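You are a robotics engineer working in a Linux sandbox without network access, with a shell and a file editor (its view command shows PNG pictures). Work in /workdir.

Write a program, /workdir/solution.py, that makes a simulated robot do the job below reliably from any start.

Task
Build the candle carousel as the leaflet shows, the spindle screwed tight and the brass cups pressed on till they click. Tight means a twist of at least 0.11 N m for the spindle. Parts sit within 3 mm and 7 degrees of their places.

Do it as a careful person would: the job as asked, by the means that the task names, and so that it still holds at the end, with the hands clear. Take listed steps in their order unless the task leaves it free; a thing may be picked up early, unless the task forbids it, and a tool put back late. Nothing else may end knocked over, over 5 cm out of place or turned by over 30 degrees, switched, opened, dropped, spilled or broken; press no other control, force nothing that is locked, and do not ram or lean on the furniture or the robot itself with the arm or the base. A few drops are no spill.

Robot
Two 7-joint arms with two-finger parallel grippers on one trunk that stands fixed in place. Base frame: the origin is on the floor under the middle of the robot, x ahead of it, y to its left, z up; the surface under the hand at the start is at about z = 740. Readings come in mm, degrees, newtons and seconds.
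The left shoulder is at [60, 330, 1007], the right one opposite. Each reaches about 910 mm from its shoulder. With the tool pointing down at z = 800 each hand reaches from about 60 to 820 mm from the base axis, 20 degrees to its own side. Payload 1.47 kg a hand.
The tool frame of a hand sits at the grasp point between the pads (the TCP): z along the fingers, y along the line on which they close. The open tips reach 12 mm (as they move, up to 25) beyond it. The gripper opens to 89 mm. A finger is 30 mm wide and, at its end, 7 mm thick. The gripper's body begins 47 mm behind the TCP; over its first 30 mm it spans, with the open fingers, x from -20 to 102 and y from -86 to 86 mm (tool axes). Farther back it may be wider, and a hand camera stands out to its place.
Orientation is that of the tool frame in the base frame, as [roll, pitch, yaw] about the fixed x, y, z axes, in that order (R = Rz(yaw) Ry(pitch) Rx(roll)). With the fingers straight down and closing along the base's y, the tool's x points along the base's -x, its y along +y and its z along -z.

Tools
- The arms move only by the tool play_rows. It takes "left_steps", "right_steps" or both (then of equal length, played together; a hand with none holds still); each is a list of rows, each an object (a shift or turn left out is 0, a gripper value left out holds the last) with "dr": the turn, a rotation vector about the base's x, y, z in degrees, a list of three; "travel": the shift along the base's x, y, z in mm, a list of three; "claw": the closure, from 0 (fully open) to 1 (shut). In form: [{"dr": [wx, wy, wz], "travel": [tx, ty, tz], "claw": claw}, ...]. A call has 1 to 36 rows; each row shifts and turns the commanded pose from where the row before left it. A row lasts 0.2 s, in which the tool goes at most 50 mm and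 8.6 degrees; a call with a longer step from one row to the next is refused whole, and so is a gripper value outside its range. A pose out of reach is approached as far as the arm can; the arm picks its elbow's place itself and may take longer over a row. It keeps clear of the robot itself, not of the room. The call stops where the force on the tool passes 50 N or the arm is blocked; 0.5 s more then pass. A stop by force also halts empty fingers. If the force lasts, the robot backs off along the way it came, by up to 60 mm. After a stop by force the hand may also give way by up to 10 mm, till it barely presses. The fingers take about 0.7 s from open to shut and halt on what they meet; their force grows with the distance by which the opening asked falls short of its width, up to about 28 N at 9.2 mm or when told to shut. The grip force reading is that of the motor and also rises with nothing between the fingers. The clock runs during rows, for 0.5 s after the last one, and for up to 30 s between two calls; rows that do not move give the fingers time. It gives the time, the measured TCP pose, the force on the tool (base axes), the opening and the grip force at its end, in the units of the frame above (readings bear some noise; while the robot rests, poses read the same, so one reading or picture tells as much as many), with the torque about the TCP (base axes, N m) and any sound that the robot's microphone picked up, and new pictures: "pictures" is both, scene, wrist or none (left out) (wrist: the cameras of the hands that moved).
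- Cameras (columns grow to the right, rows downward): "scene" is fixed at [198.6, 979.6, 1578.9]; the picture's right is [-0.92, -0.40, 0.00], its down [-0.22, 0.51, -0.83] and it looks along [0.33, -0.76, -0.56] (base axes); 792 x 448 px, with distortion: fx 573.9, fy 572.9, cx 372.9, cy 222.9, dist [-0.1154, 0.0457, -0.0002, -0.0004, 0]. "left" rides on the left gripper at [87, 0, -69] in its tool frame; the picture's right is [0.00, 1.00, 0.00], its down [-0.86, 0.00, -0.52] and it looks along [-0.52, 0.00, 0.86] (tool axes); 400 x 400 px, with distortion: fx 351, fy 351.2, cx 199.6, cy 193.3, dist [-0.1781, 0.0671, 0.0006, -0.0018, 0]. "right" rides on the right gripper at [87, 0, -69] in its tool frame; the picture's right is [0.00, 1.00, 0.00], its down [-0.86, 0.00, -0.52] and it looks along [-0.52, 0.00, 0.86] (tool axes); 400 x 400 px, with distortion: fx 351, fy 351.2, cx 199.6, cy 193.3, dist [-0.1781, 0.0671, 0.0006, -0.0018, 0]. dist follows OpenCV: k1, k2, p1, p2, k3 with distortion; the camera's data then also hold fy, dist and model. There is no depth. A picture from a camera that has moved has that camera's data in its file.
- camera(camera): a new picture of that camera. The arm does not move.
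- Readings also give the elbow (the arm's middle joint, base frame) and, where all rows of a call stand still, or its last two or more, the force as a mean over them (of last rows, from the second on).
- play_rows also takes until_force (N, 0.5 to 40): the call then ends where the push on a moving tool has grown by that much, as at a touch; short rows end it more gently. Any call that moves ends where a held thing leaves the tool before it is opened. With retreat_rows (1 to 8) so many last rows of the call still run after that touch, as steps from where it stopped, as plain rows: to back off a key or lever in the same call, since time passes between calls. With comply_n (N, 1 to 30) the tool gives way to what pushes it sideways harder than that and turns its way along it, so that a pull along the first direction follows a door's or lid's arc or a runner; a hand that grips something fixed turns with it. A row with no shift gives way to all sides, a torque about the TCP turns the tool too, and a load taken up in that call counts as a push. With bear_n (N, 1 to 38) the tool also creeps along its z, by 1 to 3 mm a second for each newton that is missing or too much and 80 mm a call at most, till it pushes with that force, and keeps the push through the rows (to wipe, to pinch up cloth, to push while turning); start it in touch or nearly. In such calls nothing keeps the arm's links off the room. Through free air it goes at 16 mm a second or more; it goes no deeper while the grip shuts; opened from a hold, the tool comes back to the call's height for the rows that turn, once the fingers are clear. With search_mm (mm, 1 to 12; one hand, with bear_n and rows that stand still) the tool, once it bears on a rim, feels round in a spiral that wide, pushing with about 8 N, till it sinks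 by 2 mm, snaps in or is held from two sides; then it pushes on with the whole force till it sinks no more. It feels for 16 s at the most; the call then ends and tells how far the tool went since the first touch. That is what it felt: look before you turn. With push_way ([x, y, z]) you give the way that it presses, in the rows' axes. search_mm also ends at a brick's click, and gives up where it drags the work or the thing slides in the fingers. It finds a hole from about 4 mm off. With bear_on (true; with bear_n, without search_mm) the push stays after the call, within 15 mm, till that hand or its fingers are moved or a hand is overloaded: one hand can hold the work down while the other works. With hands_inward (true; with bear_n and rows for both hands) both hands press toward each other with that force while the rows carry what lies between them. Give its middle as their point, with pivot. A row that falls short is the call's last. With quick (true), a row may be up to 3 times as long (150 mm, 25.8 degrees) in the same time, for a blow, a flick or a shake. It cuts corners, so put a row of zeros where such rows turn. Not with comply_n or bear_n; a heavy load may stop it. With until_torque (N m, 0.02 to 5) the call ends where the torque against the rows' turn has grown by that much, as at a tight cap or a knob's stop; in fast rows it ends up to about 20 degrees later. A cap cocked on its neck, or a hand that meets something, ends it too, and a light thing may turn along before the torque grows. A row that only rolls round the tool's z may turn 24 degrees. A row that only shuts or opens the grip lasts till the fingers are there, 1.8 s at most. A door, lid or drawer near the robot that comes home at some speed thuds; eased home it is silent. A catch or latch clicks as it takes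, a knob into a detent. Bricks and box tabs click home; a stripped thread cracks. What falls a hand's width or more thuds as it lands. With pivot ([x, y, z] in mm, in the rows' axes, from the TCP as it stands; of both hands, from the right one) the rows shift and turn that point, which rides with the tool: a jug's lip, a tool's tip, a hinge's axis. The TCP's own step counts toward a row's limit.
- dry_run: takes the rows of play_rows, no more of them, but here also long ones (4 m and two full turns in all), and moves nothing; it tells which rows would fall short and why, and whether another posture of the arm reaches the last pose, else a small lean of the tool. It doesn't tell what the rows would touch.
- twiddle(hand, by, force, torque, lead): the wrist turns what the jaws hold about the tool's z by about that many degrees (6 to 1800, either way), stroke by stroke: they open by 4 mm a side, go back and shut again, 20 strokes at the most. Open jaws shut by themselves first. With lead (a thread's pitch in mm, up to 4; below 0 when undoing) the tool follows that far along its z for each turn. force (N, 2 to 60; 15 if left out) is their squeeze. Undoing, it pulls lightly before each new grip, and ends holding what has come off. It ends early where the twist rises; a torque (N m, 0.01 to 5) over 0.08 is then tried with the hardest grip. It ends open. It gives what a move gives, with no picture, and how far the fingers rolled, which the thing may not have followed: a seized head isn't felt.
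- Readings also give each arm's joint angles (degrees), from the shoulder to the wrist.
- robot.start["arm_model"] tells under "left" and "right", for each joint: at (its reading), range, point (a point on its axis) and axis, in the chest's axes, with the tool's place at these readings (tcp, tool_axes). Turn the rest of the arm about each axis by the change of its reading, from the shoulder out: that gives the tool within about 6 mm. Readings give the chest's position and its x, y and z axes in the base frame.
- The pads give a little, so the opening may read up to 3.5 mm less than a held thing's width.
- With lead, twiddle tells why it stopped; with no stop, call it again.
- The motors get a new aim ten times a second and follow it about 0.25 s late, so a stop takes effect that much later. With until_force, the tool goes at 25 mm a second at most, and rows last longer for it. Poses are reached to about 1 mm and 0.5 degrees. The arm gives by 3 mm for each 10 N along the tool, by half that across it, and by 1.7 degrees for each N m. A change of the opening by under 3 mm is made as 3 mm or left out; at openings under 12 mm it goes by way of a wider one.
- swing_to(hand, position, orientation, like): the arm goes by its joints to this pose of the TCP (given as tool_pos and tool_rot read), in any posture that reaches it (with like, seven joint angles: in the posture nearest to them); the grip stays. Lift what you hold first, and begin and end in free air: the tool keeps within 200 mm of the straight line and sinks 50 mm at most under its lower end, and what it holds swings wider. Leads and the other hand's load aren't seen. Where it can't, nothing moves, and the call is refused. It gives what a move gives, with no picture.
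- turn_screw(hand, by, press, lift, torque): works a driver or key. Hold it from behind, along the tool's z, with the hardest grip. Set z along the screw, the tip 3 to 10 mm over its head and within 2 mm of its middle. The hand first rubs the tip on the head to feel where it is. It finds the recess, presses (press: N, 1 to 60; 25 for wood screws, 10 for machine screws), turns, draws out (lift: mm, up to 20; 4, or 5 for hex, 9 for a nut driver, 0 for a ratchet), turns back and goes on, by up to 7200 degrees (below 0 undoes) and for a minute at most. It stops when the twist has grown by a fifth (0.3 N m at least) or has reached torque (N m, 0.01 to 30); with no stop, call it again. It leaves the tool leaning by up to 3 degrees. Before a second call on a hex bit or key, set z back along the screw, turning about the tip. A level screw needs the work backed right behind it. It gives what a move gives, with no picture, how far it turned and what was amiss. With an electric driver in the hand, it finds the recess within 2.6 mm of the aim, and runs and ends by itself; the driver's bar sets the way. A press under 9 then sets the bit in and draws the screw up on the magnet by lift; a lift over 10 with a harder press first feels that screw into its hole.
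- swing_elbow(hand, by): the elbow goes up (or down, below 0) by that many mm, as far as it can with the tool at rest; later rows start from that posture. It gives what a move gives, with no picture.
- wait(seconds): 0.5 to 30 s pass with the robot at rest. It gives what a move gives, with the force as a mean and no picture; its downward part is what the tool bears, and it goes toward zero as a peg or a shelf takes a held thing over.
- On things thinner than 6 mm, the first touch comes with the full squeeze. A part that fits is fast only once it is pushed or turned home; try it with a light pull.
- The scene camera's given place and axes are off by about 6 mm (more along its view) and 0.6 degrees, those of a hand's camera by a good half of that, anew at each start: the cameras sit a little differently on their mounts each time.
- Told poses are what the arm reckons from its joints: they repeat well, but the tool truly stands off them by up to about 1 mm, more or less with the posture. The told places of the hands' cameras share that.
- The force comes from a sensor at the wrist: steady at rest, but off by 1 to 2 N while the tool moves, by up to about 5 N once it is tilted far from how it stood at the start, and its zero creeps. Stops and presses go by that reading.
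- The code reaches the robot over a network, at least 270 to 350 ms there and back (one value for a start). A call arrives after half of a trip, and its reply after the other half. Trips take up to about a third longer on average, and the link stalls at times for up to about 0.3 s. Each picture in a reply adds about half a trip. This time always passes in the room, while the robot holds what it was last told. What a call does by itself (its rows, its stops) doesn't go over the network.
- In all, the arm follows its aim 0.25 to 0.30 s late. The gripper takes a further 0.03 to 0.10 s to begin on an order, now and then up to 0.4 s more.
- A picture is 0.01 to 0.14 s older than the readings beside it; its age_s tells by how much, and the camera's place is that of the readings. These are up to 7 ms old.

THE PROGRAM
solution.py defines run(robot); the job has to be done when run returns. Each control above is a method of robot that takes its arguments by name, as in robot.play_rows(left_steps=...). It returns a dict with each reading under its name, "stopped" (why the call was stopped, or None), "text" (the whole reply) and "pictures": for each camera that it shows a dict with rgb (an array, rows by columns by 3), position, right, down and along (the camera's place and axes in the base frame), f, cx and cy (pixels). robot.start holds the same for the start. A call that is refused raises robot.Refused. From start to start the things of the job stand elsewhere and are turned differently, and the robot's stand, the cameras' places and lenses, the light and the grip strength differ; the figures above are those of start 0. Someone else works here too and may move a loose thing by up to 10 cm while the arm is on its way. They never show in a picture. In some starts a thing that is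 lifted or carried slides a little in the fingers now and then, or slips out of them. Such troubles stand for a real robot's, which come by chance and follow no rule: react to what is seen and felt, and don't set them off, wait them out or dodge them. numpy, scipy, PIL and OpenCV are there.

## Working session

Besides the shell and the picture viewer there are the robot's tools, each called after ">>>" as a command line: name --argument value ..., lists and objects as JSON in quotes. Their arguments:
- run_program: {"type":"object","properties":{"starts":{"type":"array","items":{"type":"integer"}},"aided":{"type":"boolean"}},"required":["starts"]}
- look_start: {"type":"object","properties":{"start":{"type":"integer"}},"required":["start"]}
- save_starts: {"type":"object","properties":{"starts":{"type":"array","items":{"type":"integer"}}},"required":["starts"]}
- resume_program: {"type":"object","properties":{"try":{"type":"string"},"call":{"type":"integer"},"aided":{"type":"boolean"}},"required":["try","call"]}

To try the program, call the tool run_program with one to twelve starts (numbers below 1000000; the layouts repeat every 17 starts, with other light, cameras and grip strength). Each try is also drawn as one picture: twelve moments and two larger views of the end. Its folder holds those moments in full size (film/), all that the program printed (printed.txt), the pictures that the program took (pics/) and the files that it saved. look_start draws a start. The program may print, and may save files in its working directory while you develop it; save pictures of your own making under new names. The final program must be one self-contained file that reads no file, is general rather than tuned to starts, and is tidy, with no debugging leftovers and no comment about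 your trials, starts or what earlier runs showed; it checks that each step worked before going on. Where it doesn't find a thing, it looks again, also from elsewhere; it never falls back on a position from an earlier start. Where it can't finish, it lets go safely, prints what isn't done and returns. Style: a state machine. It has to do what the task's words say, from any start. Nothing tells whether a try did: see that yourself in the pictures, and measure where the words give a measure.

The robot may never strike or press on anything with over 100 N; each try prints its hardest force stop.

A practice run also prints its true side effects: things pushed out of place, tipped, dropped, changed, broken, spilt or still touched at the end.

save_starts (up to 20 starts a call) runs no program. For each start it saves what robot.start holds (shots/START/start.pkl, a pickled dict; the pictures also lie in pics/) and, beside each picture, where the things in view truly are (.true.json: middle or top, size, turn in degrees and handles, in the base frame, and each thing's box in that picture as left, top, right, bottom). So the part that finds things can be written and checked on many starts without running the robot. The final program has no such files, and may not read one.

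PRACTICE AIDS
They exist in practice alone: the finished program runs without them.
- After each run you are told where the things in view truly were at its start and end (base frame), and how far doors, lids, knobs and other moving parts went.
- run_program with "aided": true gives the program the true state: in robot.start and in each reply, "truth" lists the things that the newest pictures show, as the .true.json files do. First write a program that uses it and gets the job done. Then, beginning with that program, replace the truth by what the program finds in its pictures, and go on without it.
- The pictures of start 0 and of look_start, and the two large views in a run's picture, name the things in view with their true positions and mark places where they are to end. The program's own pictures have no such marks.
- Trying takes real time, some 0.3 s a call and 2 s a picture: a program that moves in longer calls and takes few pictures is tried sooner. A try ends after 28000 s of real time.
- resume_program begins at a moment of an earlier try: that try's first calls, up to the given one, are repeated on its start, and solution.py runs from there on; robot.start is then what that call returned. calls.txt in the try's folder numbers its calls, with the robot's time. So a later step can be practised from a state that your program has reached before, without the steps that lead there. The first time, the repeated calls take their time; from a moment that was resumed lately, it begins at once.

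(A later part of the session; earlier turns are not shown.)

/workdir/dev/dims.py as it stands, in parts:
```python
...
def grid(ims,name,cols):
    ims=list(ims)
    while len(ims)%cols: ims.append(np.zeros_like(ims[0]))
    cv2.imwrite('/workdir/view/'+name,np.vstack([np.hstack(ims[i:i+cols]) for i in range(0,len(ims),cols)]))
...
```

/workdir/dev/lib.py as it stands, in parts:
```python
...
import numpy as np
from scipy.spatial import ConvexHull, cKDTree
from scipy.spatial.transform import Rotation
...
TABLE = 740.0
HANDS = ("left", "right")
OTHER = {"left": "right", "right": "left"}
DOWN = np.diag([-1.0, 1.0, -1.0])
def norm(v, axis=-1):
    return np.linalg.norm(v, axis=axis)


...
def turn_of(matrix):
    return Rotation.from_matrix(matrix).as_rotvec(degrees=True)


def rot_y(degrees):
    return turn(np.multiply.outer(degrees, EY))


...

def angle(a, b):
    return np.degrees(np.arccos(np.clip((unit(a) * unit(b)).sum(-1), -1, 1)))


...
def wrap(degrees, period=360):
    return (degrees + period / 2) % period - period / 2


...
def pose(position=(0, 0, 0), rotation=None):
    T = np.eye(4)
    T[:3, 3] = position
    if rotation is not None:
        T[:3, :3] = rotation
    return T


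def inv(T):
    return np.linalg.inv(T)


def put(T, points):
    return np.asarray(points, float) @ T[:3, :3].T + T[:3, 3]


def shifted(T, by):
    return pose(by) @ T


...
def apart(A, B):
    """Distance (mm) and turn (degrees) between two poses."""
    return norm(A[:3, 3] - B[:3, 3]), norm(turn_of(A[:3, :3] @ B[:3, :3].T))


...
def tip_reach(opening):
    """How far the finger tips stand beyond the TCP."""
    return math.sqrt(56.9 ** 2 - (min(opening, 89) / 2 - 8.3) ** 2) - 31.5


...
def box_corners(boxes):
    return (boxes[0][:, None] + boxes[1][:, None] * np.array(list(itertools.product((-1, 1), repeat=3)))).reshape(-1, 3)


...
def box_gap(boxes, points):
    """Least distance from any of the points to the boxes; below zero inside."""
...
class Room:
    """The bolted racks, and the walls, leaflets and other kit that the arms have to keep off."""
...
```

```bash
cd /workdir/dev; cat dims.py; cat ../solution.py | tail -50; ls ../runs/004_start0; cat ../runs/004_start0/calls.txt | head -20; ls ../shots/0 ../shots/0/pics; cat ../shots/0/pics/000_scene.true.json | head -60
```

```text
from lib import *
from tools import sheet
import pickle
from scipy.optimize import least_squares
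def m_vane(d):
    t=d['t']/2
    pts=[(x,s*w,k*d['bt']/2) for x,w in ((d['x0'],d['w0']),(d['x1'],d['w1']),(d['x2'],d['w2'])) for s in(-1,1) for k in(-1,1)]
    return [box((0,d['bl']),(-t,t),(0,d['bh']),WOOD),box((d['t0'],d['tl']),(-t,t),(-d['th'],0),WOOD),Solid(np.array(pts)@turn(EX*d['pitch']).T+[0,0,d['bz']],RED)]
def m_base(d):
    return [lathe([(d['r'],0),(d['r'],d['h0']),(d['r1'],d['h'])],WALNUT),lathe([(d['sr'],d['h']),(d['sr'],d['sh']-1),(d['sr']-1,d['sh'])],GOLD)]+[lathe([(d['br'],d['h']),(d['br'],d['bh']-1),(d['br']-1,d['bh'])],GOLD,rot_z(a)@EX*d['R']) for a in (0,120,240)]
def m_cup(d): return [lathe([(d['r0'],0),(d['r'],d['h0']),(d['r'],d['h1'])],GOLD),lathe([(d['r2'],d['h1']),(d['r2'],d['h'])],GOLD)]
def m_hub(d): return [lathe([(d['r']-1,d['z0']),(d['r'],d['z0']+1),(d['r'],d['z1']-1),(d['r']-1,d['z1'])],WOOD),lathe([(d['k'],d['z1']),(d['k'],d['z2']),(d['k1'],d['z3'])],RED),lathe([(d['f'],0),(d['f'],d['z0'])],WOOD)]
def m_spindle(d): return [lathe([(d['f'],0),(d['f'],d['z0']),(d['s'],d['z1'])],WOOD),lathe([(d['s'],d['z1']),(d['s'],d['z2'])],WOOD),lathe([(d['s'],d['z2']),(d['c'],d['z3']),(d['c'],d['z4']),(d['n'],d['z5'])],WOOD),lathe([(d['n'],d['z5']),(d['n'],d['z6'])],WOOD),lathe([(d['p'],d['z6']),(d['p'],d['z7']-2),(1,d['z7'])],GOLD)]
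def m_candle(d): return [lathe([(d['r'],0),(d['r'],d['z0']),(d['r1'],d['z1'])],GOLD)]
def m_rack(d): return [box((-d['a'],d['a']),(-d['b'],d['b']),(0,d['h']),WOOD)]
def tip(w,d): return d['tip']+math.sqrt(d['L']**2-(w/2-d['y0'])**2)-d['L']
def m_fing(d,w):
    z=tip(w,d); out=[]
    for s in(-1,1):
        c=d['c']
        out.append(Solid([(a*x,s*(w/2+y),zz) for a in(-1,1) for y in (d['g'],d['t']) for x,zz in((d['x'],z-45),(d['x'],z-c),(d['x']-c,z))],BLACK))
        out.append(box((-10,10),(s*(w/2+5),s*(w/2+15)),(z-45,z-3),BLACK,False))
        out.append(box((-17,17),(s*(w/2+1),s*(w/2+60)),(z-70,z-34),BLACK,False))
    return out
def draw(v,items,scale=2):
    im=np.clip(v.image[...,::-1]*130,0,255).astype(np.uint8); im=cv2.resize(im,None,fx=scale,fy=scale,interpolation=cv2.INTER_CUBIC)
    for solids,T in items:
        o=v.outline(solids,T,v.screens,3)
        if not len(o): continue
        e=v.edges(o,T,3)
        for u,k in zip(v.pixels(put(T,o[:,:3])),e):
            cv2.circle(im,tuple(np.round((u+0.5)*scale-0.5).astype(int)),1,(0,255,0) if abs(k)<1 else (255,0,0) if np.isfinite(k) else (255,0,255),-1)
    return im[::-1,::-1]
def grid(ims,name,cols):
    ims=list(ims)
    while len(ims)%cols: ims.append(np.zeros_like(ims[0]))
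    cv2.imwrite('/workdir/view/'+name,np.vstack([np.hstack(ims[i:i+cols]) for i in range(0,len(ims),cols)]))
def mkview(l,mount=None,white=None):
    v=View(l['pic'],l['cam'],mount,white); h=l['cam']; st=l['state']; v.hand=h
    v.tool=pose(st[h+'_tool_pos'],Rotation.from_euler('xyz',st[h+'_tool_rot'],degrees=True).as_matrix()); v.w=st[h+'_opening']
    z=25 if v.w<50 else 13
    v.screens=[([box((-17,17),(s*(v.w/2-4),s*(v.w/2+25)),(-40,z+4),BLACK,False) for s in(-1,1)],v.tool)]
    return v
def tw(x): return pose(x[:3],turn(x[3:6]))
def bundle(objs,D,free,mount,fitmount=True,reaches=(12,8,5,3,2,2),jitter=0.0):
    """objs: list of dict(model,key,T,views,mask(6 free flags)); D[key]=dims; free=[(key,name)]"""
    views=list({id(v):v for o in objs for v in o['views']}.values())
    for reach in reaches:
        obs=[]
        for v in views: v.place(mount)
        for i,o in enumerate(objs):
            S=o['model'](D[o['key']])
            for v in o['views']:
                keep=v.screens
                if o.get('own'): v.screens=[]
                ol=v.outline(S,o['T'],o.get('screens',[]),3); v.screens=keep
                if len(ol)<3: continue
                e=v.edges(ol,o['T'],reach); ok=np.isfinite(e); ol=ol[ok]
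                obs.append((i,v,ol,(v.flat(put(o['T'],ol[:,:3]))[0]*ol[:,3:5]).sum(1)*v.f[0]+e[ok]))
        def unpack(x):
            M=mount@tw(x[:6]*fitmount); Ts=[]
            for i,o in enumerate(objs):
                y=x[6+6*i:12+6*i]*o.get('mask',1); Ts.append(turned(shifted(o['T'],y[:3]),turn(y[3:]),o['T'][:3,3]+y[:3]))
            DD={k:dict(v) for k,v in D.items()}
            for (k,n),y in zip(free,x[6+6*len(objs):]): DD[k][n]+=y
            return M,Ts,DD
        cache={}
        def res(x):
            M,Ts,DD=unpack(x); out=[x*0.05]; Cs=[]
            for i,o in enumerate(objs):
                key=(i,tuple(DD[o['key']].values()))
                if key not in cache:
                    S=o['model'](DD[o['key']]); n=max(len(s.corners) for s in S); cache[key]=np.array([np.resize(s.corners,(n,3)) for s in S])
                Cs.append(cache[key])
            for v in views: v.place(M)
            for i,v,ol,m in obs:
                k,a,b=ol[:,6:9].T.astype(int); P=Cs[i][k,a]+ol[:,9:10]*(Cs[i][k,b]-Cs[i][k,a])
                out.append((v.flat(put(Ts[i],P))[0]*ol[:,3:5]).sum(1)*v.f[0]-m)
            return np.concatenate(out)
        x0=np.zeros(6+6*len(objs)+len(free))
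        def jac(x):
            r=res(x); return np.array([(res(x+0.01*e)-r)/0.01 for e in np.eye(len(x))]).T
        r=least_squares(res,x0,jac,loss='cauchy',f_scale=max(0.5,reach/4),max_nfev=6)
        mount,Ts,D=unpack(r.x)
        for o,T in zip(objs,Ts): o['T']=T
        print(reach,len(r.fun),'med',np.median(abs(r.fun)).round(3),end=' | ')
    for v in views: v.place(mount)
    print('\nmount',mount[:3,3].round(2),turn_of(mount[:3,:3]).round(2))
    for k in D: print(k,{n:round(float(x),2) for n,x in D[k].items()})
    for o in objs:
        if not o.get('own'): print(o['key'],o['T'][:3,3].round(2),Rotation.from_matrix(o['T'][:3,:3]).as_euler('xyz',degrees=True).round(2))
    return D,mount
    def free(s,h,a,b,m):
        n=int(np.abs(a-b).max()/4)+2; Q=a+np.linspace(0,1,n)[:,None]*(b-a)
        T=frames(h,Q)[-1][0]
        return s.clear(h,Q).min()>m and T[:,2].min()>min(T[0,2],T[-1,2])-25
    def swing(s,h,p,R,q=None):
        q=s.posture(h,p,R) if q is None else q
        if q is None: print('no posture',h,np.round(p)); return False
        a=s.q(h); m=min(10,s.clear(h,np.array([a,q])).min()-3); path=None
        if s.free(h,a,q,m): path=[q]
        rng=np.random.default_rng(0)
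        for i in range(200):
            if path: break
            v=np.clip((a+q)/2+rng.normal(0,8+i*0.3,7),LOW+5,HIGH-5)
            if s.free(h,a,v,m) and s.free(h,v,q,m): path=[v,q]
        if not path: print('no path'); return False
        for v in path:
            T,Rv=[x[0] for x in frames(h,v)[-1]]
            t0=s.last['t']
            try: o=s.call('swing_to',hand=h,position=T.tolist(),orientation=to_rpy(Rv).tolist(),like=v.tolist())
            except s.r.Refused as e: print('refused',e); return False
            print('swing',h,'dt %.1f'%(o['t']-t0),'dq',np.abs(s.q(h)-v).max().round(1),'dp',np.linalg.norm(s.pose(h)[0]-T).round(2),o['stopped'],s.q(h).round().astype(int).tolist())
        return True
def run(robot):
    g=Rig2(robot)
    def orbit(h,t,tag,views):
        for d,az,tilt in views:
            p,R=look_pose(t,d,az,tilt)
            if g.swing(h,p,R): g.snap(h,tag)
    g.swing('left',[400,400,1050],DOWN)
    A=[(0,0),(0,-31),(-60,0),(-120,0),(180,0),(120,0),(60,0),(60,20),(0,20),(-60,20)]
    orbit('right',[415,-67,750],'vane',[(175,a,t) for a,t in A])
    orbit('right',[498,-165,752],'cup',[(190,a,t) for a,t in A[:2]+A[3:5]+A[7:9]])
    orbit('right',[476,-269,780],'hub',[(200,a,t) for a,t in A[:5]+A[8:]]+[(230,-30,35)])
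    orbit('right',[698,-320,770],'rackvane',[(190,0,0),(190,0,-25),(200,-50,10),(200,0,20),(200,-60,25)])
    orbit('right',[587,17,760],'base',[(200,a,t) for a,t in A])
    # each hand seen by the other
    P=np.array([430.,-60,900])
    for az in (0,-90):
        Rr=rv([0,0,az])@DOWN
        g.swing('left',[400,400,1050],DOWN)
        g.swing('right',P,Rr)
        for la in (-90,-50):
            p,R=look_pose(P+[0,0,45],270,la,50)
            if g.swing('left',p,R):
                for w in ((89,60,30,5) if la==-90 else (89,5)):
                    g.grip('right',w); g.snap('left','grip%d'%w)
                    if az==0 and la==-90: g.snap('right','own%d'%w)
    print(g.last['text'])
    g.snap('scene')
    g.save()
calls.txt
film
film.png
log.pkl
pics
printed.txt
solution.py
1 1.5 s swing_to
2 3.6 s swing_to
3 3.9 s camera
4 6.0 s swing_to
5 6.3 s camera
6 9.0 s swing_to
7 9.4 s camera
8 11.8 s swing_to
9 12.2 s camera
10 14.6 s swing_to
11 14.9 s camera
12 17.4 s swing_to
13 17.7 s camera
14 20.2 s swing_to
15 20.6 s camera
16 22.6 s swing_to
17 22.9 s camera
18 28.6 s swing_to
19 29.0 s camera
20 31.3 s swing_to
../shots/0:
pics
start.pkl

../shots/0/pics:
000_left.json
000_left.png
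000_left.true.json
000_right.json
000_right.png
000_right.true.json
000_scene.json
000_scene.png
000_scene.true.json
{"time_s": 0.0, "things": [{"name": "carousel base", "centre": [587.0, 17.0, 756.0], "size": [170.0, 170.0, 33.0], "yaw": -89.0, "tilt": 0, "foot_top_z": [740.0, 773.0], "box": [347, 243, 421, 294]}, {"name": "beeswax candle", "centre": [610.0, 295.0, 777.0], "size": [14.0, 14.0, 65.0], "yaw": -90.0, "tilt": 0, "foot_top_z": [745.0, 810.0], "box": [314, 319, 322, 343]}, {"name": "beeswax candle", "centre": [610.0, 245.0, 777.0], "size": [14.0, 14.0, 65.0], "yaw": -90.0, "tilt": 0, "foot_top_z": [745.0, 810.0], "box": [327, 303, 334, 326]}, {"name": "beeswax candle", "centre": [610.0, 195.0, 777.0], "size": [14.0, 14.0, 65.0], "yaw": -90.0, "tilt": 0, "foot_top_z": [745.0, 810.0], "box": [337, 287, 345, 311]}, {"name": "rotor hub", "centre": [476.0, -269.0, 772.0], "size": [96.0, 96.0, 64.0], "yaw": -162.0, "tilt": 0, "foot_top_z": [740.0, 804.0], "box": [451, 197, 484, 223]}, {"name": "rotor vane", "centre": [412.0, 49.0, 750.0], "size": [93.0, 34.0, 46.0], "yaw": 97.0, "tilt": 90, "foot_top_z": [725.0, 775.0], "box": [444, 283, 465, 313]}, {"name": "rotor vane", "centre": [418.0, -67.0, 750.0], "size": [93.0, 34.0, 46.0], "yaw": 106.0, "tilt": 90, "foot_top_z": [725.0, 775.0], "box": [455, 255, 474, 281]}, {"name": "rotor vane", "centre": [591.0, -140.0, 750.0], "size": [93.0, 34.0, 46.0], "yaw": -179.0, "tilt": 90, "foot_top_z": [725.0, 775.0], "box": [387, 226, 423, 236]}, {"name": "rotor vane", "centre": [576.0, -381.0, 750.0], "size": [93.0, 34.0, 46.0], "yaw": 108.0, "tilt": 90, "foot_top_z": [725.0, 775.0]}, {"name": "rotor vane", "centre": [783.0, -262.0, 763.0], "size": [93.0, 34.0, 46.0], "yaw": -164.0, "tilt": 90, "foot_top_z": [727.0, 799.0], "box":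 [342, 179, 375, 198]}, {"name": "rotor vane", "centre": [698.0, -320.0, 767.0], "size": [93.0, 34.0, 46.0], "yaw": -180.0, "tilt": 3, "foot_top_z": [742.0, 791.0], "box": [379, 174, 411, 190]}, {"name": "candle cup", "centre": [498.0, -165.0, 752.0], "size": [38.0, 38.0, 24.0], "yaw": -30.0, "tilt": 0, "foot_top_z": [740.0, 764.0], "box": [442, 228, 452, 243]}, {"name": "candle cup", "centre": [659.0, 269.0, 752.0], "size": [38.0, 38.0, 24.0], "yaw": -128.0, "tilt": 0, "foot_top_z": [740.0, 764.0], "box": [294, 320, 313, 338]}, {"name": "candle cup", "centre": [729.0, 274.0, 752.0], "size": [38.0, 38.0, 24.0], "yaw": 19.0, "tilt": 0, "foot_top_z": [740.0, 764.0], "box": [264, 310, 282, 329]}, {"name": "spindle", "centre": [704.0, 254.0, 754.0], "size": [32.0, 32.0, 190.0], "yaw": 98.0, "tilt": 91, "foot_top_z": [736.0, 772.0], "box": [269, 281, 311, 349]}, {"name": "wick pin", "centre": [691.0, 441.0, 823.0], "size": [14.0, 14.0, 155.0], "yaw": -90.0, "tilt": 1, "foot_top_z": [746.0, 901.0], "box": [228, 320, 242, 370]}]}
```

View /workdir/start0/pics/000_scene.png

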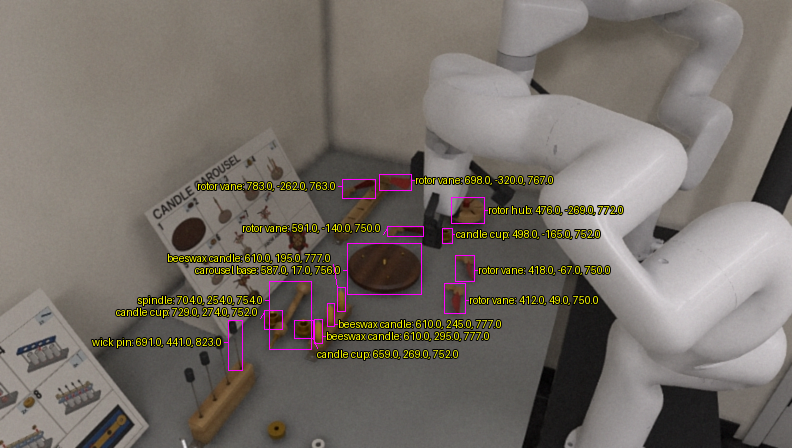

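```bash
cd /workdir/dev; df -h /workdir | tail -1; ls ../runs/004_start0/pics | head -8; du -sh ../runs/*; python3 - <<'E'
import pickle,json,numpy as np
for s in range(17):
    d=pickle.load(open(f'../shots/{s}/start.pkl','rb'))
    T={}
    for c in('scene','left','right'):
        for t in json.load(open(f'../shots/{s}/pics/000_{c}.true.json'))['things']: T[(t['name'],tuple(t['centre']))]=t
    c=[(t['centre'],t['yaw']) for t in T.values() if 'beeswax' in t['name']]
    b=[(t['centre'],t['yaw']) for t in T.values() if 'carousel base' in t['name']]
    print(s,d['chest position'],d['left_tool_pos'],d['right_tool_pos'],c[1:2],b)
print([k for k in d])
E
```

```text
/dev/vda        252G  1.5G   80G   2% /
000_left.json
000_left.png
000_right.json
000_right.png
000_scene.json
000_scene.png
003_right.json
003_right.png
916K	../runs/002_start1
37M	../runs/003_start0
40M	../runs/004_start0
0 [-0.1, -0.1, 1007.0] [406.5, 222.7, 1050.1] [377.3, -102.9, 1078.9] [([610.0, 245.0, 777.0], -90.0)] [([587.0, 17.0, 756.0], -89.0)]
1 [0.1, -0.0, 1007.1] [436.1, 154.3, 1066.1] [476.0, -212.6, 986.1] [([610.0, 245.0, 777.0], -90.0)] [([597.0, 7.0, 756.0], -89.0)]
2 [0.0, -0.1, 1007.0] [435.7, 155.1, 1028.6] [414.9, -204.8, 1050.7] [([660.0, 145.0, 777.0], -90.0)] [([623.0, -38.0, 756.0], -91.0)]
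3 [0.0, -0.1, 1007.1] [315.5, 638.1, 1026.2] [453.1, -98.0, 1028.0] [([610.0, 245.0, 777.0], -90.0)] [([596.0, 54.0, 756.0], -84.0)]
4 [0.0, -0.0, 1006.9] [439.5, 143.7, 1034.8] [425.4, -182.1, 1049.2] [([610.0, 245.0, 777.0], -90.0)] [([474.0, 55.0, 756.0], -179.0)]
5 [-0.1, 0.1, 1007.1] [447.4, 118.2, 1002.8] [481.0, -271.7, 998.8] [([610.0, 245.0, 777.0], -90.0)] [([399.0, -34.0, 756.0], 15.0)]
6 [-0.1, -0.2, 1007.0] [430.9, 168.7, 1046.2] [424.4, -184.6, 1066.2] [([610.0, 145.0, 777.0], -90.0)] [([502.0, -72.0, 756.0], 75.0)]
7 [0.0, 0.0, 1006.9] [449.2, 668.6, 1030.7] [427.6, -176.5, 1014.3] [([660.0, 195.0, 777.0], -90.0)] [([657.0, -4.0, 756.0], -90.0)]
8 [0.0, 0.2, 1007.0] [375.4, 113.7, 1080.1] [561.8, -233.6, 995.9] [([610.0, 145.0, 777.0], -90.0)] [([576.0, -54.0, 756.0], -92.0)]
9 [-0.1, -0.2, 1006.7] [447.8, 117.6, 1003.0] [456.0, -320.9, 1034.9] [([610.0, 195.0, 777.0], -90.0)] [([617.0, -44.0, 756.0], -78.0)]
10 [-0.2, 0.2, 1007.0] [383.5, 81.4, 1057.6] [462.6, -333.3, 995.2] [([660.0, 145.0, 777.0], -90.0)] [([574.0, -137.0, 756.0], 169.0)]
11 [-0.0, -0.0, 1006.9] [450.9, 103.9, 1013.3] [443.6, -276.3, 981.8] [([610.0, 195.0, 777.0], -90.0)] [([574.0, -35.0, 756.0], 0.0)]
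12 [-0.0, -0.0, 1006.9] [438.5, 148.7, 1036.5] [409.4, -215.7, 1059.9] [([660.0, 195.0, 777.0], -90.0)] [([527.0, 6.0, 756.0], -171.0)]
13 [-0.0, 0.0, 1007.2] [369.2, 131.2, 1088.4] [408.4, -217.6, 1042.2] [([610.0, 195.0, 777.0], -90.0)] [([601.0, -28.0, 756.0], -86.0)]
14 [-0.1, 0.1, 1006.9] [447.0, 120.5, 1013.1] [396.2, -239.5, 1083.6] [([610.0, 145.0, 777.0], -90.0)] [([648.0, -83.0, 756.0], 14.0)]
15 [0.1, -0.0, 1007.1] [417.1, 200.7, 1022.3] [376.8, -106.1, 1076.4] [([610.0, 245.0, 777.0], -90.0)] [([604.0, 60.0, 756.0], -94.0)]
16 [0.0, -0.0, 1006.8] [389.3, 250.1, 1054.5] [429.3, -172.7, 1045.1] [([660.0, 245.0, 777.0], -90.0)] [([655.0, 37.0, 756.0], -87.0)]
['stopped', 'text', 't', 'left_tool_pos', 'left_tool_rot', 'left_contact_force', 'left_ft_torque', 'left_opening', 'left_grip_force', 'left_joint angles', 'left_elbow', 'right_tool_pos', 'right_tool_rot', 'right_contact_force', 'right_ft_torque', 'right_opening', 'right_grip_force', 'right_joint angles', 'right_elbow', 'chest position', 'chest axes', 'pictures', 'arm_model']
```

```bash
cd /workdir/dev; python3 - <<'E'
s=open('m0_head.py').read()
old=s[s.index('def rot_y(degrees):'):s.index('def angle(a, b):')]
new='''def rot_about(axis, degrees):
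    a, i, j = np.radians(degrees), (axis + 1) % 3, (axis + 2) % 3
    R = np.zeros(np.shape(a) + (3, 3))
    R[..., axis, axis], R[..., i, i], R[..., j, j], R[..., j, i], R[..., i, j] = 1, np.cos(a), np.cos(a), np.sin(a), -np.sin(a)
    return R


def rot_y(degrees):
    return rot_about(1, degrees)


def rot_z(degrees):
    return rot_about(2, degrees)


'''
s=s.replace(old,new).replace('from scipy.spatial import ConvexHull','from scipy.sparse.csgraph import dijkstra\nfrom scipy.spatial import ConvexHull')
open('m0_head.py','w').write(s)
E
cat > m3_arm.py <<'E'
# ---------------------------------------------------------------- the arms

SHOULDER = {"left": np.array([60.0, 330, 1007]), "right": np.array([60.0, -330, 1007])}
MIRROR = {"left": np.array([-1.0, 1, -1, 1, -1, 1, -1]), "right": np.ones(7)}
LOW, HIGH = np.array([[-175.0, -116, -175, 12, -175, -95, -175], [175, 118, 175, 170, 175, 178, 175]])
UPPER, FORE, WRIST = np.array([[52.5, 0, 293], [-77.5, 0, 342.5], [-76, 0, 246.8]])
JOINT_AXES = (2, 1, 2, 1, 2, 1, 2)
# Each link as capsules in its own frame: link, one end, other end, radius.
CAPSULES = [(0, (0, 0, -260), (0, 0, -130), 60), (0, (0, 0, -110), (0, 0, 0), 48),
            (1, (0, -5, 0), (0, 95, 0), 48), (1, (0, 95, 0), (0, 90, 80), 42), (1, (0, 90, 80), (0, 0, 110), 44),
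            (1, (0, 0, 110), (0, 0, 200), 46), (2, (-52, 0, -110), (-52, 0, -15), 46), (2, (-52, 0, -60), (0, 0, 0), 46),
            (2, (0, 5, 0), (0, -88, 0), 45), (3, (0, -88, 0), (-65, -85, 85), 38), (3, (-65, -85, 85), (-77, 0, 100), 42),
            (3, (-77, 0, 100), (-77, 0, 190), 42), (4, (0, 0, -160), (0, -60, -80), 36), (4, (0, -60, -80), (0, -68, 0), 32),
            (4, (0, -65, 0), (0, 25, 0), 40), (5, (0, 15, 0), (-76, 0, -10), 42), (5, (-76, 0, -10), (-76, 0, 70), 42)]
BALLS = np.array([(link, *centre, radius) for link, a, b, radius in CAPSULES
                  for centre in np.linspace(a, b, int(math.dist(a, b) / 40) + 2)])


def hand_balls(opening, load=()):
    """Balls (x, y, z, radius) in the tool frame that hold the hand and the points of its load."""
    y, tip = opening / 2, tip_reach(opening)
    balls = [(-45, 0, -102, 32), (92, 0, -82, 34), (58, 0, -108, 26)]
    for s in (-1, 1):
        balls += [(0, s * 26, -74, 44), (0, s * 20, -130, 48), (0, s * (y + 5), tip - 14, 21),
                  (0, s * (y + 10), tip - 45, 24), (0, s * (36 + 0.75 * y), -58 - 0.4 * y, 28)]
    load = np.reshape(load, (-1, 3))
    load = load[np.unique((load / 10).round(), axis=0, return_index=True)[1]]
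    return np.r_[balls, np.c_[load, np.full(len(load), 6)]]


def links(hand, Q):
    """Origins and axes of the seven links for rows of joint angles; the last is the tool."""
    Q = np.atleast_2d(Q) * MIRROR[hand] + [0, 0, 0, 0, 0, 0, 180]
    axes = list(itertools.accumulate((rot_about(axis, Q[:, k]) for k, axis in enumerate(JOINT_AXES)), np.matmul))
    shoulder = np.tile(SHOULDER[hand], (len(Q), 1))
    elbow = shoulder + axes[2] @ UPPER
    wrist = elbow + axes[3] @ FORE
    return np.stack([shoulder, shoulder, elbow, elbow, wrist, wrist, wrist + axes[5] @ WRIST], 1), np.stack(axes, 1)


def tool_at(hand, q):
    origins, axes = links(hand, q)
    return pose(origins[0, 6], axes[0, 6])


def balls_at(hand, Q, end):
    """Centres (for each row of joint angles), radii and links of the balls that hold an arm with its end."""
    origins, axes = links(hand, Q)
    balls = np.r_[BALLS * [1, 1, MIRROR[hand][0], 1, 1], np.c_[np.full(len(end), 6), end]]
    link = balls[:, 0].astype(int)
    return origins[:, link] + np.einsum("nkij,kj->nki", axes[:, link], balls[:, 1:4]), balls[:, 4], link


def postures(hand, T):
    """Joint angles that give a tool pose, for a range of angles of the last joint."""
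    q7 = np.arange(-170.0, 171, 2)
    R = T[:3, :3] @ rot_z(-q7 - 180)
    d = np.einsum("nij,ni->nj", R, T[:3, 3] - SHOULDER[hand] - R @ WRIST)
    with np.errstate(invalid="ignore"):
        bend = np.arccos(((d * d).sum(1) - UPPER @ UPPER - FORE @ FORE) / (2 * norm(UPPER) * norm(FORE)))
        q4 = np.degrees(bend + math.atan2(*UPPER[::2]) - math.atan2(*FORE[::2]))
        v = rot_y(-q4) @ UPPER + FORE
        q5 = np.degrees(np.arcsin(-d[:, 1] / v[:, 0]))
    rows = np.flatnonzero(np.isfinite(q5))
    q5 = np.r_[q5[rows], 180 - q5[rows]]
    R, d, v, q4, q7 = (x[np.tile(rows, 2)] for x in (R, d, v, q4, q7))
    q6 = np.degrees(np.arctan2(v[:, 0] * np.cos(np.radians(q5)), v[:, 2]) - np.arctan2(d[:, 0], d[:, 2]))
    U = R @ rot_y(-q6) @ rot_z(-q5) @ rot_y(-q4)
    q1, q2, q3 = np.degrees([np.arctan2(U[:, 1, 2], U[:, 0, 2]), np.arccos(U[:, 2, 2].clip(-1, 1)), np.arctan2(U[:, 2, 1], -U[:, 2, 0])])
    Q = wrap(np.r_[np.c_[q1, q2, q3, q4, q5, q6, q7], np.c_[q1 + 180, -q2, q3 + 180, q4, q5, q6, q7]] * MIRROR[hand])
    return Q[slack(Q) > 5]


def slack(Q):
    return np.minimum(Q - LOW, HIGH - Q).min(-1)


def strain(Q):
    """Cost of postures: near joint limits, stretched out or twisted."""
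    near_limits = (np.maximum(0, 28 - np.minimum(Q - LOW, HIGH - Q)) ** 2).sum(-1)
    return 0.04 * near_limits + 0.06 * abs(Q[..., 2]) + 0.03 * abs(Q[..., 4]) + 0.1 * np.maximum(0, Q[..., 1])


def follow(hand, q, T):
    """The posture that a straight move from q to a tool pose ends in, or None if the arm can't make it."""
    for _ in range(60):
        origins, axes = (x[0] for x in links(hand, q))
        error = np.r_[T[:3, 3] - origins[6], 3 * turn_of(T[:3, :3] @ axes[6].T)]
        if norm(error) < 0.3:
            return q
        spins = axes[range(7), :, JOINT_AXES] * MIRROR[hand][:, None]
        jacobian = np.c_[np.radians(np.cross(spins, origins[6] - origins[[0, 0, 0, 2, 4, 4, 6]])), 3 * spins].T
        step = jacobian.T @ np.linalg.solve(jacobian @ jacobian.T + 0.01 * np.eye(6), error * min(1, 40 / norm(error)))
        q = q + step
        if slack(q) < 2 or abs(step).max() > 45:
            break
    return None


class Surroundings:
    """What an arm has to keep off: table, room, a cloud of things, itself and the other arm's balls."""

    def __init__(self, hand, room, cloud, other, floor):
        self.hand, self.room, self.cloud, self.floor = hand, room, cloud, floor
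        self.tree, self.other = cKDTree(cloud), other

    def gaps(self, Q, end):
        """For each posture the least clearance of the arm with the balls at its end."""
        centres, radii, link = balls_at(self.hand, Q, end)
        moving = centres[:, link > 0]
        gap = np.minimum(self.tree.query(moving, distance_upper_bound=130)[0], moving[..., 2] - self.floor)
        if self.room:
            gap = np.minimum(gap, self.room.gap(moving) + 10 * (link[link > 0] == 1))
        gap = (gap - radii[link > 0]).min(1)
        forearm = np.r_[(link[:len(BALLS)] < 4) | (BALLS[:, 3] < -70), np.zeros(len(end), bool)]
        pairs = [(link == 6, centres[:, forearm], radii[forearm] - 10), (link >= 4, centres[:, link < 2], radii[link < 2] - 10),
                 (link > 1, self.other[0], self.other[1])]
        for own, others, sizes in pairs:
            own_centres = centres[:, own]
            squares = ((own_centres ** 2).sum(2)[:, :, None] + (others ** 2).sum(2)[:, None]
                       - 2 * own_centres @ others.transpose(0, 2, 1))
            gap = np.minimum(gap, (np.sqrt(abs(squares)) - radii[own, None] - sizes).min((1, 2)))
        return gap

    def hand_gap(self, T, boxes):
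        """Clearance of the hand's boxes from things and room, and from the table."""
        near = self.cloud[self.tree.query_ball_point(put(T, (20, 0, -70)), 150)]
        points = put(T, box_corners(boxes))
        return min(box_gap(boxes, put(inv(T), near)), self.room.gap(points).min()), points[:, 2].min() - TABLE

    def passable(self, a, b, end, margin):
        Q = np.linspace(a, b, int(abs(a - b).max() / 3) + 2)
        return all(self.gaps(part, end).min() > margin for part in (Q[2::5], Q) if len(part))

    def route(self, a, b, end):
        """Postures that lead from a to b with the joints moving evenly from each to the next, or None."""
        margin = min(14, self.gaps(np.array([a, b]), end).min() - 2)
        if self.passable(a, b, end, margin):
            return [a, b]
        rng = np.random.default_rng(3)
        nodes = a + rng.uniform(0, 1, (700, 1)) * (b - a) + rng.normal(0, 1, (700, 7)) * rng.choice([8, 18, 40], (700, 1))
        nodes[:200] = rng.choice([a, b], 200) + rng.normal(0, 12, (200, 7))
        nodes = nodes[slack(nodes) > 8]
        nodes = np.r_[[a, b], rng.permutation(nodes[self.gaps(nodes, end) > 25])[:150]]
        tips = links(self.hand, nodes)[0][:, 6]
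        cost = norm(nodes[:, None] - nodes) + 0.3 * norm(tips[:, None] - tips) + 20
        cost += cost ** 2 / 400
        cost[0, 1] = cost[1, 0] = 0
        checked = set()
        for _ in range(250):
            before = dijkstra(cost, indices=0, return_predecessors=True)[1]
            chain = [1]
            while chain[0] > 0:
                chain.insert(0, before[chain[0]])
            if chain[0] < 0:
                break
            for i, j in zip(chain, chain[1:]):
                if (i, j) not in checked and not self.passable(nodes[i], nodes[j], end, margin if min(i, j) < 2 else 14):
                    cost[i, j] = cost[j, i] = 0
                    break
                checked.add((i, j))
            else:
                return list(nodes[chain])
        return None
E
cat m0_head.py <(echo; echo) m1a_solid.py <(echo; echo) m1b_parts.py <(echo; echo) m2_view.py m2b_fit.py <(echo; echo) m3_arm.py > lib.py
cat > t2.py <<'E'
from lib import *
import pickle,time
d=pickle.load(open('../shots/0/start.pkl','rb'))
room=Room(pose([610,245,740]))
for h in HANDS:
    q=np.array(d[h+'_joint angles']); T=tool_at(h,q); print(T[:3,3].round(1),d[h+'_tool_pos'])
    t=time.time(); Q=postures(h,T); print(len(Q),time.time()-t,max(apart(tool_at(h,x),T)[0] for x in Q),abs(Q-q).max(1).min())
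    o=balls_at(OTHER[h],d[OTHER[h]+'_joint angles'],hand_balls(89))
    S=Surroundings(h,room,room.cloud,o,TABLE)
    t=time.time(); g=S.gaps(Q[:40],hand_balls(89)); print(time.time()-t,S.gaps(q,hand_balls(89)))
    t=time.time(); q2=follow(h,q,shifted(T,[50,0,-150])); print(time.time()-t,q2.round(),q)
    for p in ((330,330,1080),(330,430,1050),(400,380,1050),(300,300,1000)):
      for yaw in (0,90,180,-90):
        T=pose(np.array(p)*[1,-MIRROR[h][0],1],rot_z(yaw)@DOWN); Q=postures(h,T)
        if not len(Q): continue
        c=strain(Q)+0.02*np.maximum(0,50-S.gaps(Q,hand_balls(89)))**2; k=c.argmin(); 
        t=time.time(); r=S.route(q,Q[k],hand_balls(89))
        print(h,p,yaw,c[k].round(1),Q[k].round(),S.gaps(Q[k],hand_balls(89)).round(),r and len(r),round(time.time()-t,2))
E
python3 t2.py
```

```text
[ 406.7  223.  1050.6] [406.5, 222.7, 1050.1]
201 0.0006048679351806641 6.610720987289942e-13 0.5034745266330276
0.00499272346496582 [121.00104234]
0.0014607906341552734 [  90.  -21.  -72.  135.  -25.   55. -145.] [  77.9  -36.4  -45.5  124.2  -25.4   83.7 -138.3]
left (330, 330, 1080) 0 2.7 [-56. -53.  32. 131.  25.  97. 148.] [114.] 2 0.01
left (330, 330, 1080) 90 0.0 [  0. -41.   0. 133.   0.  88. -90.] [117.] 2 0.0
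left (330, 330, 1080) 180 0.0 [  0. -41.   0. 133.   0.  88.   0.] [127.] 2 0.01
left (330, 330, 1080) -90 0.0 [  0. -41.   0. 133.   0.  88.  90.] [117.] 2 0.01
left (330, 430, 1050) 0 1.3 [-43. -40.  16. 136.  11.  83. 148.] [131.] 2 0.01
left (330, 430, 1050) 90 0.0 [ -20.  -38.   -0.  136.   -0.   82. -110.] [121.] 2 0.01
left (330, 430, 1050) 180 0.0 [-20. -38.  -0. 136.  -0.  82. -20.] [137.] 2 0.01
left (330, 430, 1050) -90 0.0 [-20. -38.  -0. 136.  -0.  82.  70.] [121.] 2 0.01
left (400, 380, 1050) 0 3.2 [-63. -38.  41. 127.  24.  84. 148.] [130.] 2 0.01
left (400, 380, 1050) 90 0.1 [ -7. -26.  -1. 129.  -0.  78. -98.] [124.] 2 0.01
left (400, 380, 1050) 180 0.1 [ -7. -26.  -1. 129.  -0.  78.  -8.] [136.] 2 0.01
left (400, 380, 1050) -90 0.1 [ -7. -26.  -1. 129.  -0.  78.  82.] [124.] 2 0.01
left (300, 300, 1000) 0 4.0 [  93.  -88.  -41.  144.  -46.  114. -112.] [90.] 2 0.0
left (300, 300, 1000) 90 2.8 [  9. -49.  -1. 150.  -1.  78. -82.] [120.] 2 0.0
left (300, 300, 1000) 180 2.8 [  9. -49.  -1. 150.  -1.  78.   8.] [132.] 2 0.01
left (300, 300, 1000) -90 2.8 [  9. -49.  -1. 150.  -1.  78.  98.] [120.] 2 0.01
[ 377.4 -102.8 1079. ] [377.3, -102.9, 1078.9]
146 0.0004837512969970703 5.45963209569281e-13 3.3184025904294785
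0.0031113624572753906 [24.56159552]
0.0011670589447021484 [  48.   -5.  -16.  129.   -2.   56. -147.] [  49.4  -17.5  -11.6  116.    -3.5   81.2 -141.2]
right (330, 330, 1080) 0 2.7 [-56. -53.  32. 131.  25.  97. 148.] [78.] 5 0.1
right (330, 330, 1080) 90 0.2 [ -4. -41.   3. 133.   2.  88.  88.] [49.] 4 0.08
right (330, 330, 1080) 180 0.2 [ -4. -41.   3. 133.   2.  88.  -2.] [55.] 3 0.06
right (330, 330, 1080) -90 0.2 [ -4. -41.   3. 133.   2.  88. -92.] [55.] 3 0.06
right (330, 430, 1050) 0 106.1 [-43. -40.  16. 136.  11.  83. 148.] [-22.] 2 0.01
right (330, 430, 1050) 90 204.1 [-20. -38.  -0. 136.  -0.  82.  70.] [-51.] 2 0.01
right (330, 430, 1050) 180 104.8 [-20. -38.  -0. 136.  -0.  82. -20.] [-22.] 2 0.01
right (330, 430, 1050) -90 54.1 [ -20.  -38.   -0.  136.   -0.   82. -110.] [-2.] 2 0.0
right (400, 380, 1050) 0 13.2 [-63. -38.  41. 127.  24.  84. 148.] [28.] 2 0.01
right (400, 380, 1050) 90 52.1 [ -7. -26.  -1. 129.  -0.  78.  82.] [-1.] 2 0.01
right (400, 380, 1050) 180 10.1 [ -7. -26.  -1. 129.  -0.  78.  -8.] [28.] 2 0.01
right (400, 380, 1050) -90 1.7 [ -34.  -29.   20.  128.   10.   79. -108.] [47.] 2 0.0
right (300, 300, 1000) 0 6.2 [-45. -63.  34. 148.  30.  90. 152.] [44.] 5 0.06
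right (300, 300, 1000) 90 3.2 [ -1. -49.   6. 150.   5.  79.  92.] [51.] 4 0.06
right (300, 300, 1000) 180 3.2 [ -1. -49.   6. 150.   5.  79.   2.] [51.] 3 0.06
right (300, 300, 1000) -90 3.2 [ -1. -49.   6. 150.   5.  79. -88.] [51.] 3 0.05
```

```bash
cd /workdir/dev; cat > t3.py <<'E'
from dims import *
L=pickle.load(open('../runs/004_start0/log.pkl','rb'))
ims=[]
for i in (16,19,22,28,30,35):
    im=L[i]['pic']['rgb'][::-1,::-1,::-1]
    c=im[100:300,100:300] if i<28 else im[60:340,60:340]
    ims.append(cv2.resize(np.clip(c*1.5,0,255).astype(np.uint8),(480,480),interpolation=cv2.INTER_CUBIC))
grid(ims,'a.png',3)
E
python3 t3.py
```

```text
(no output)
```

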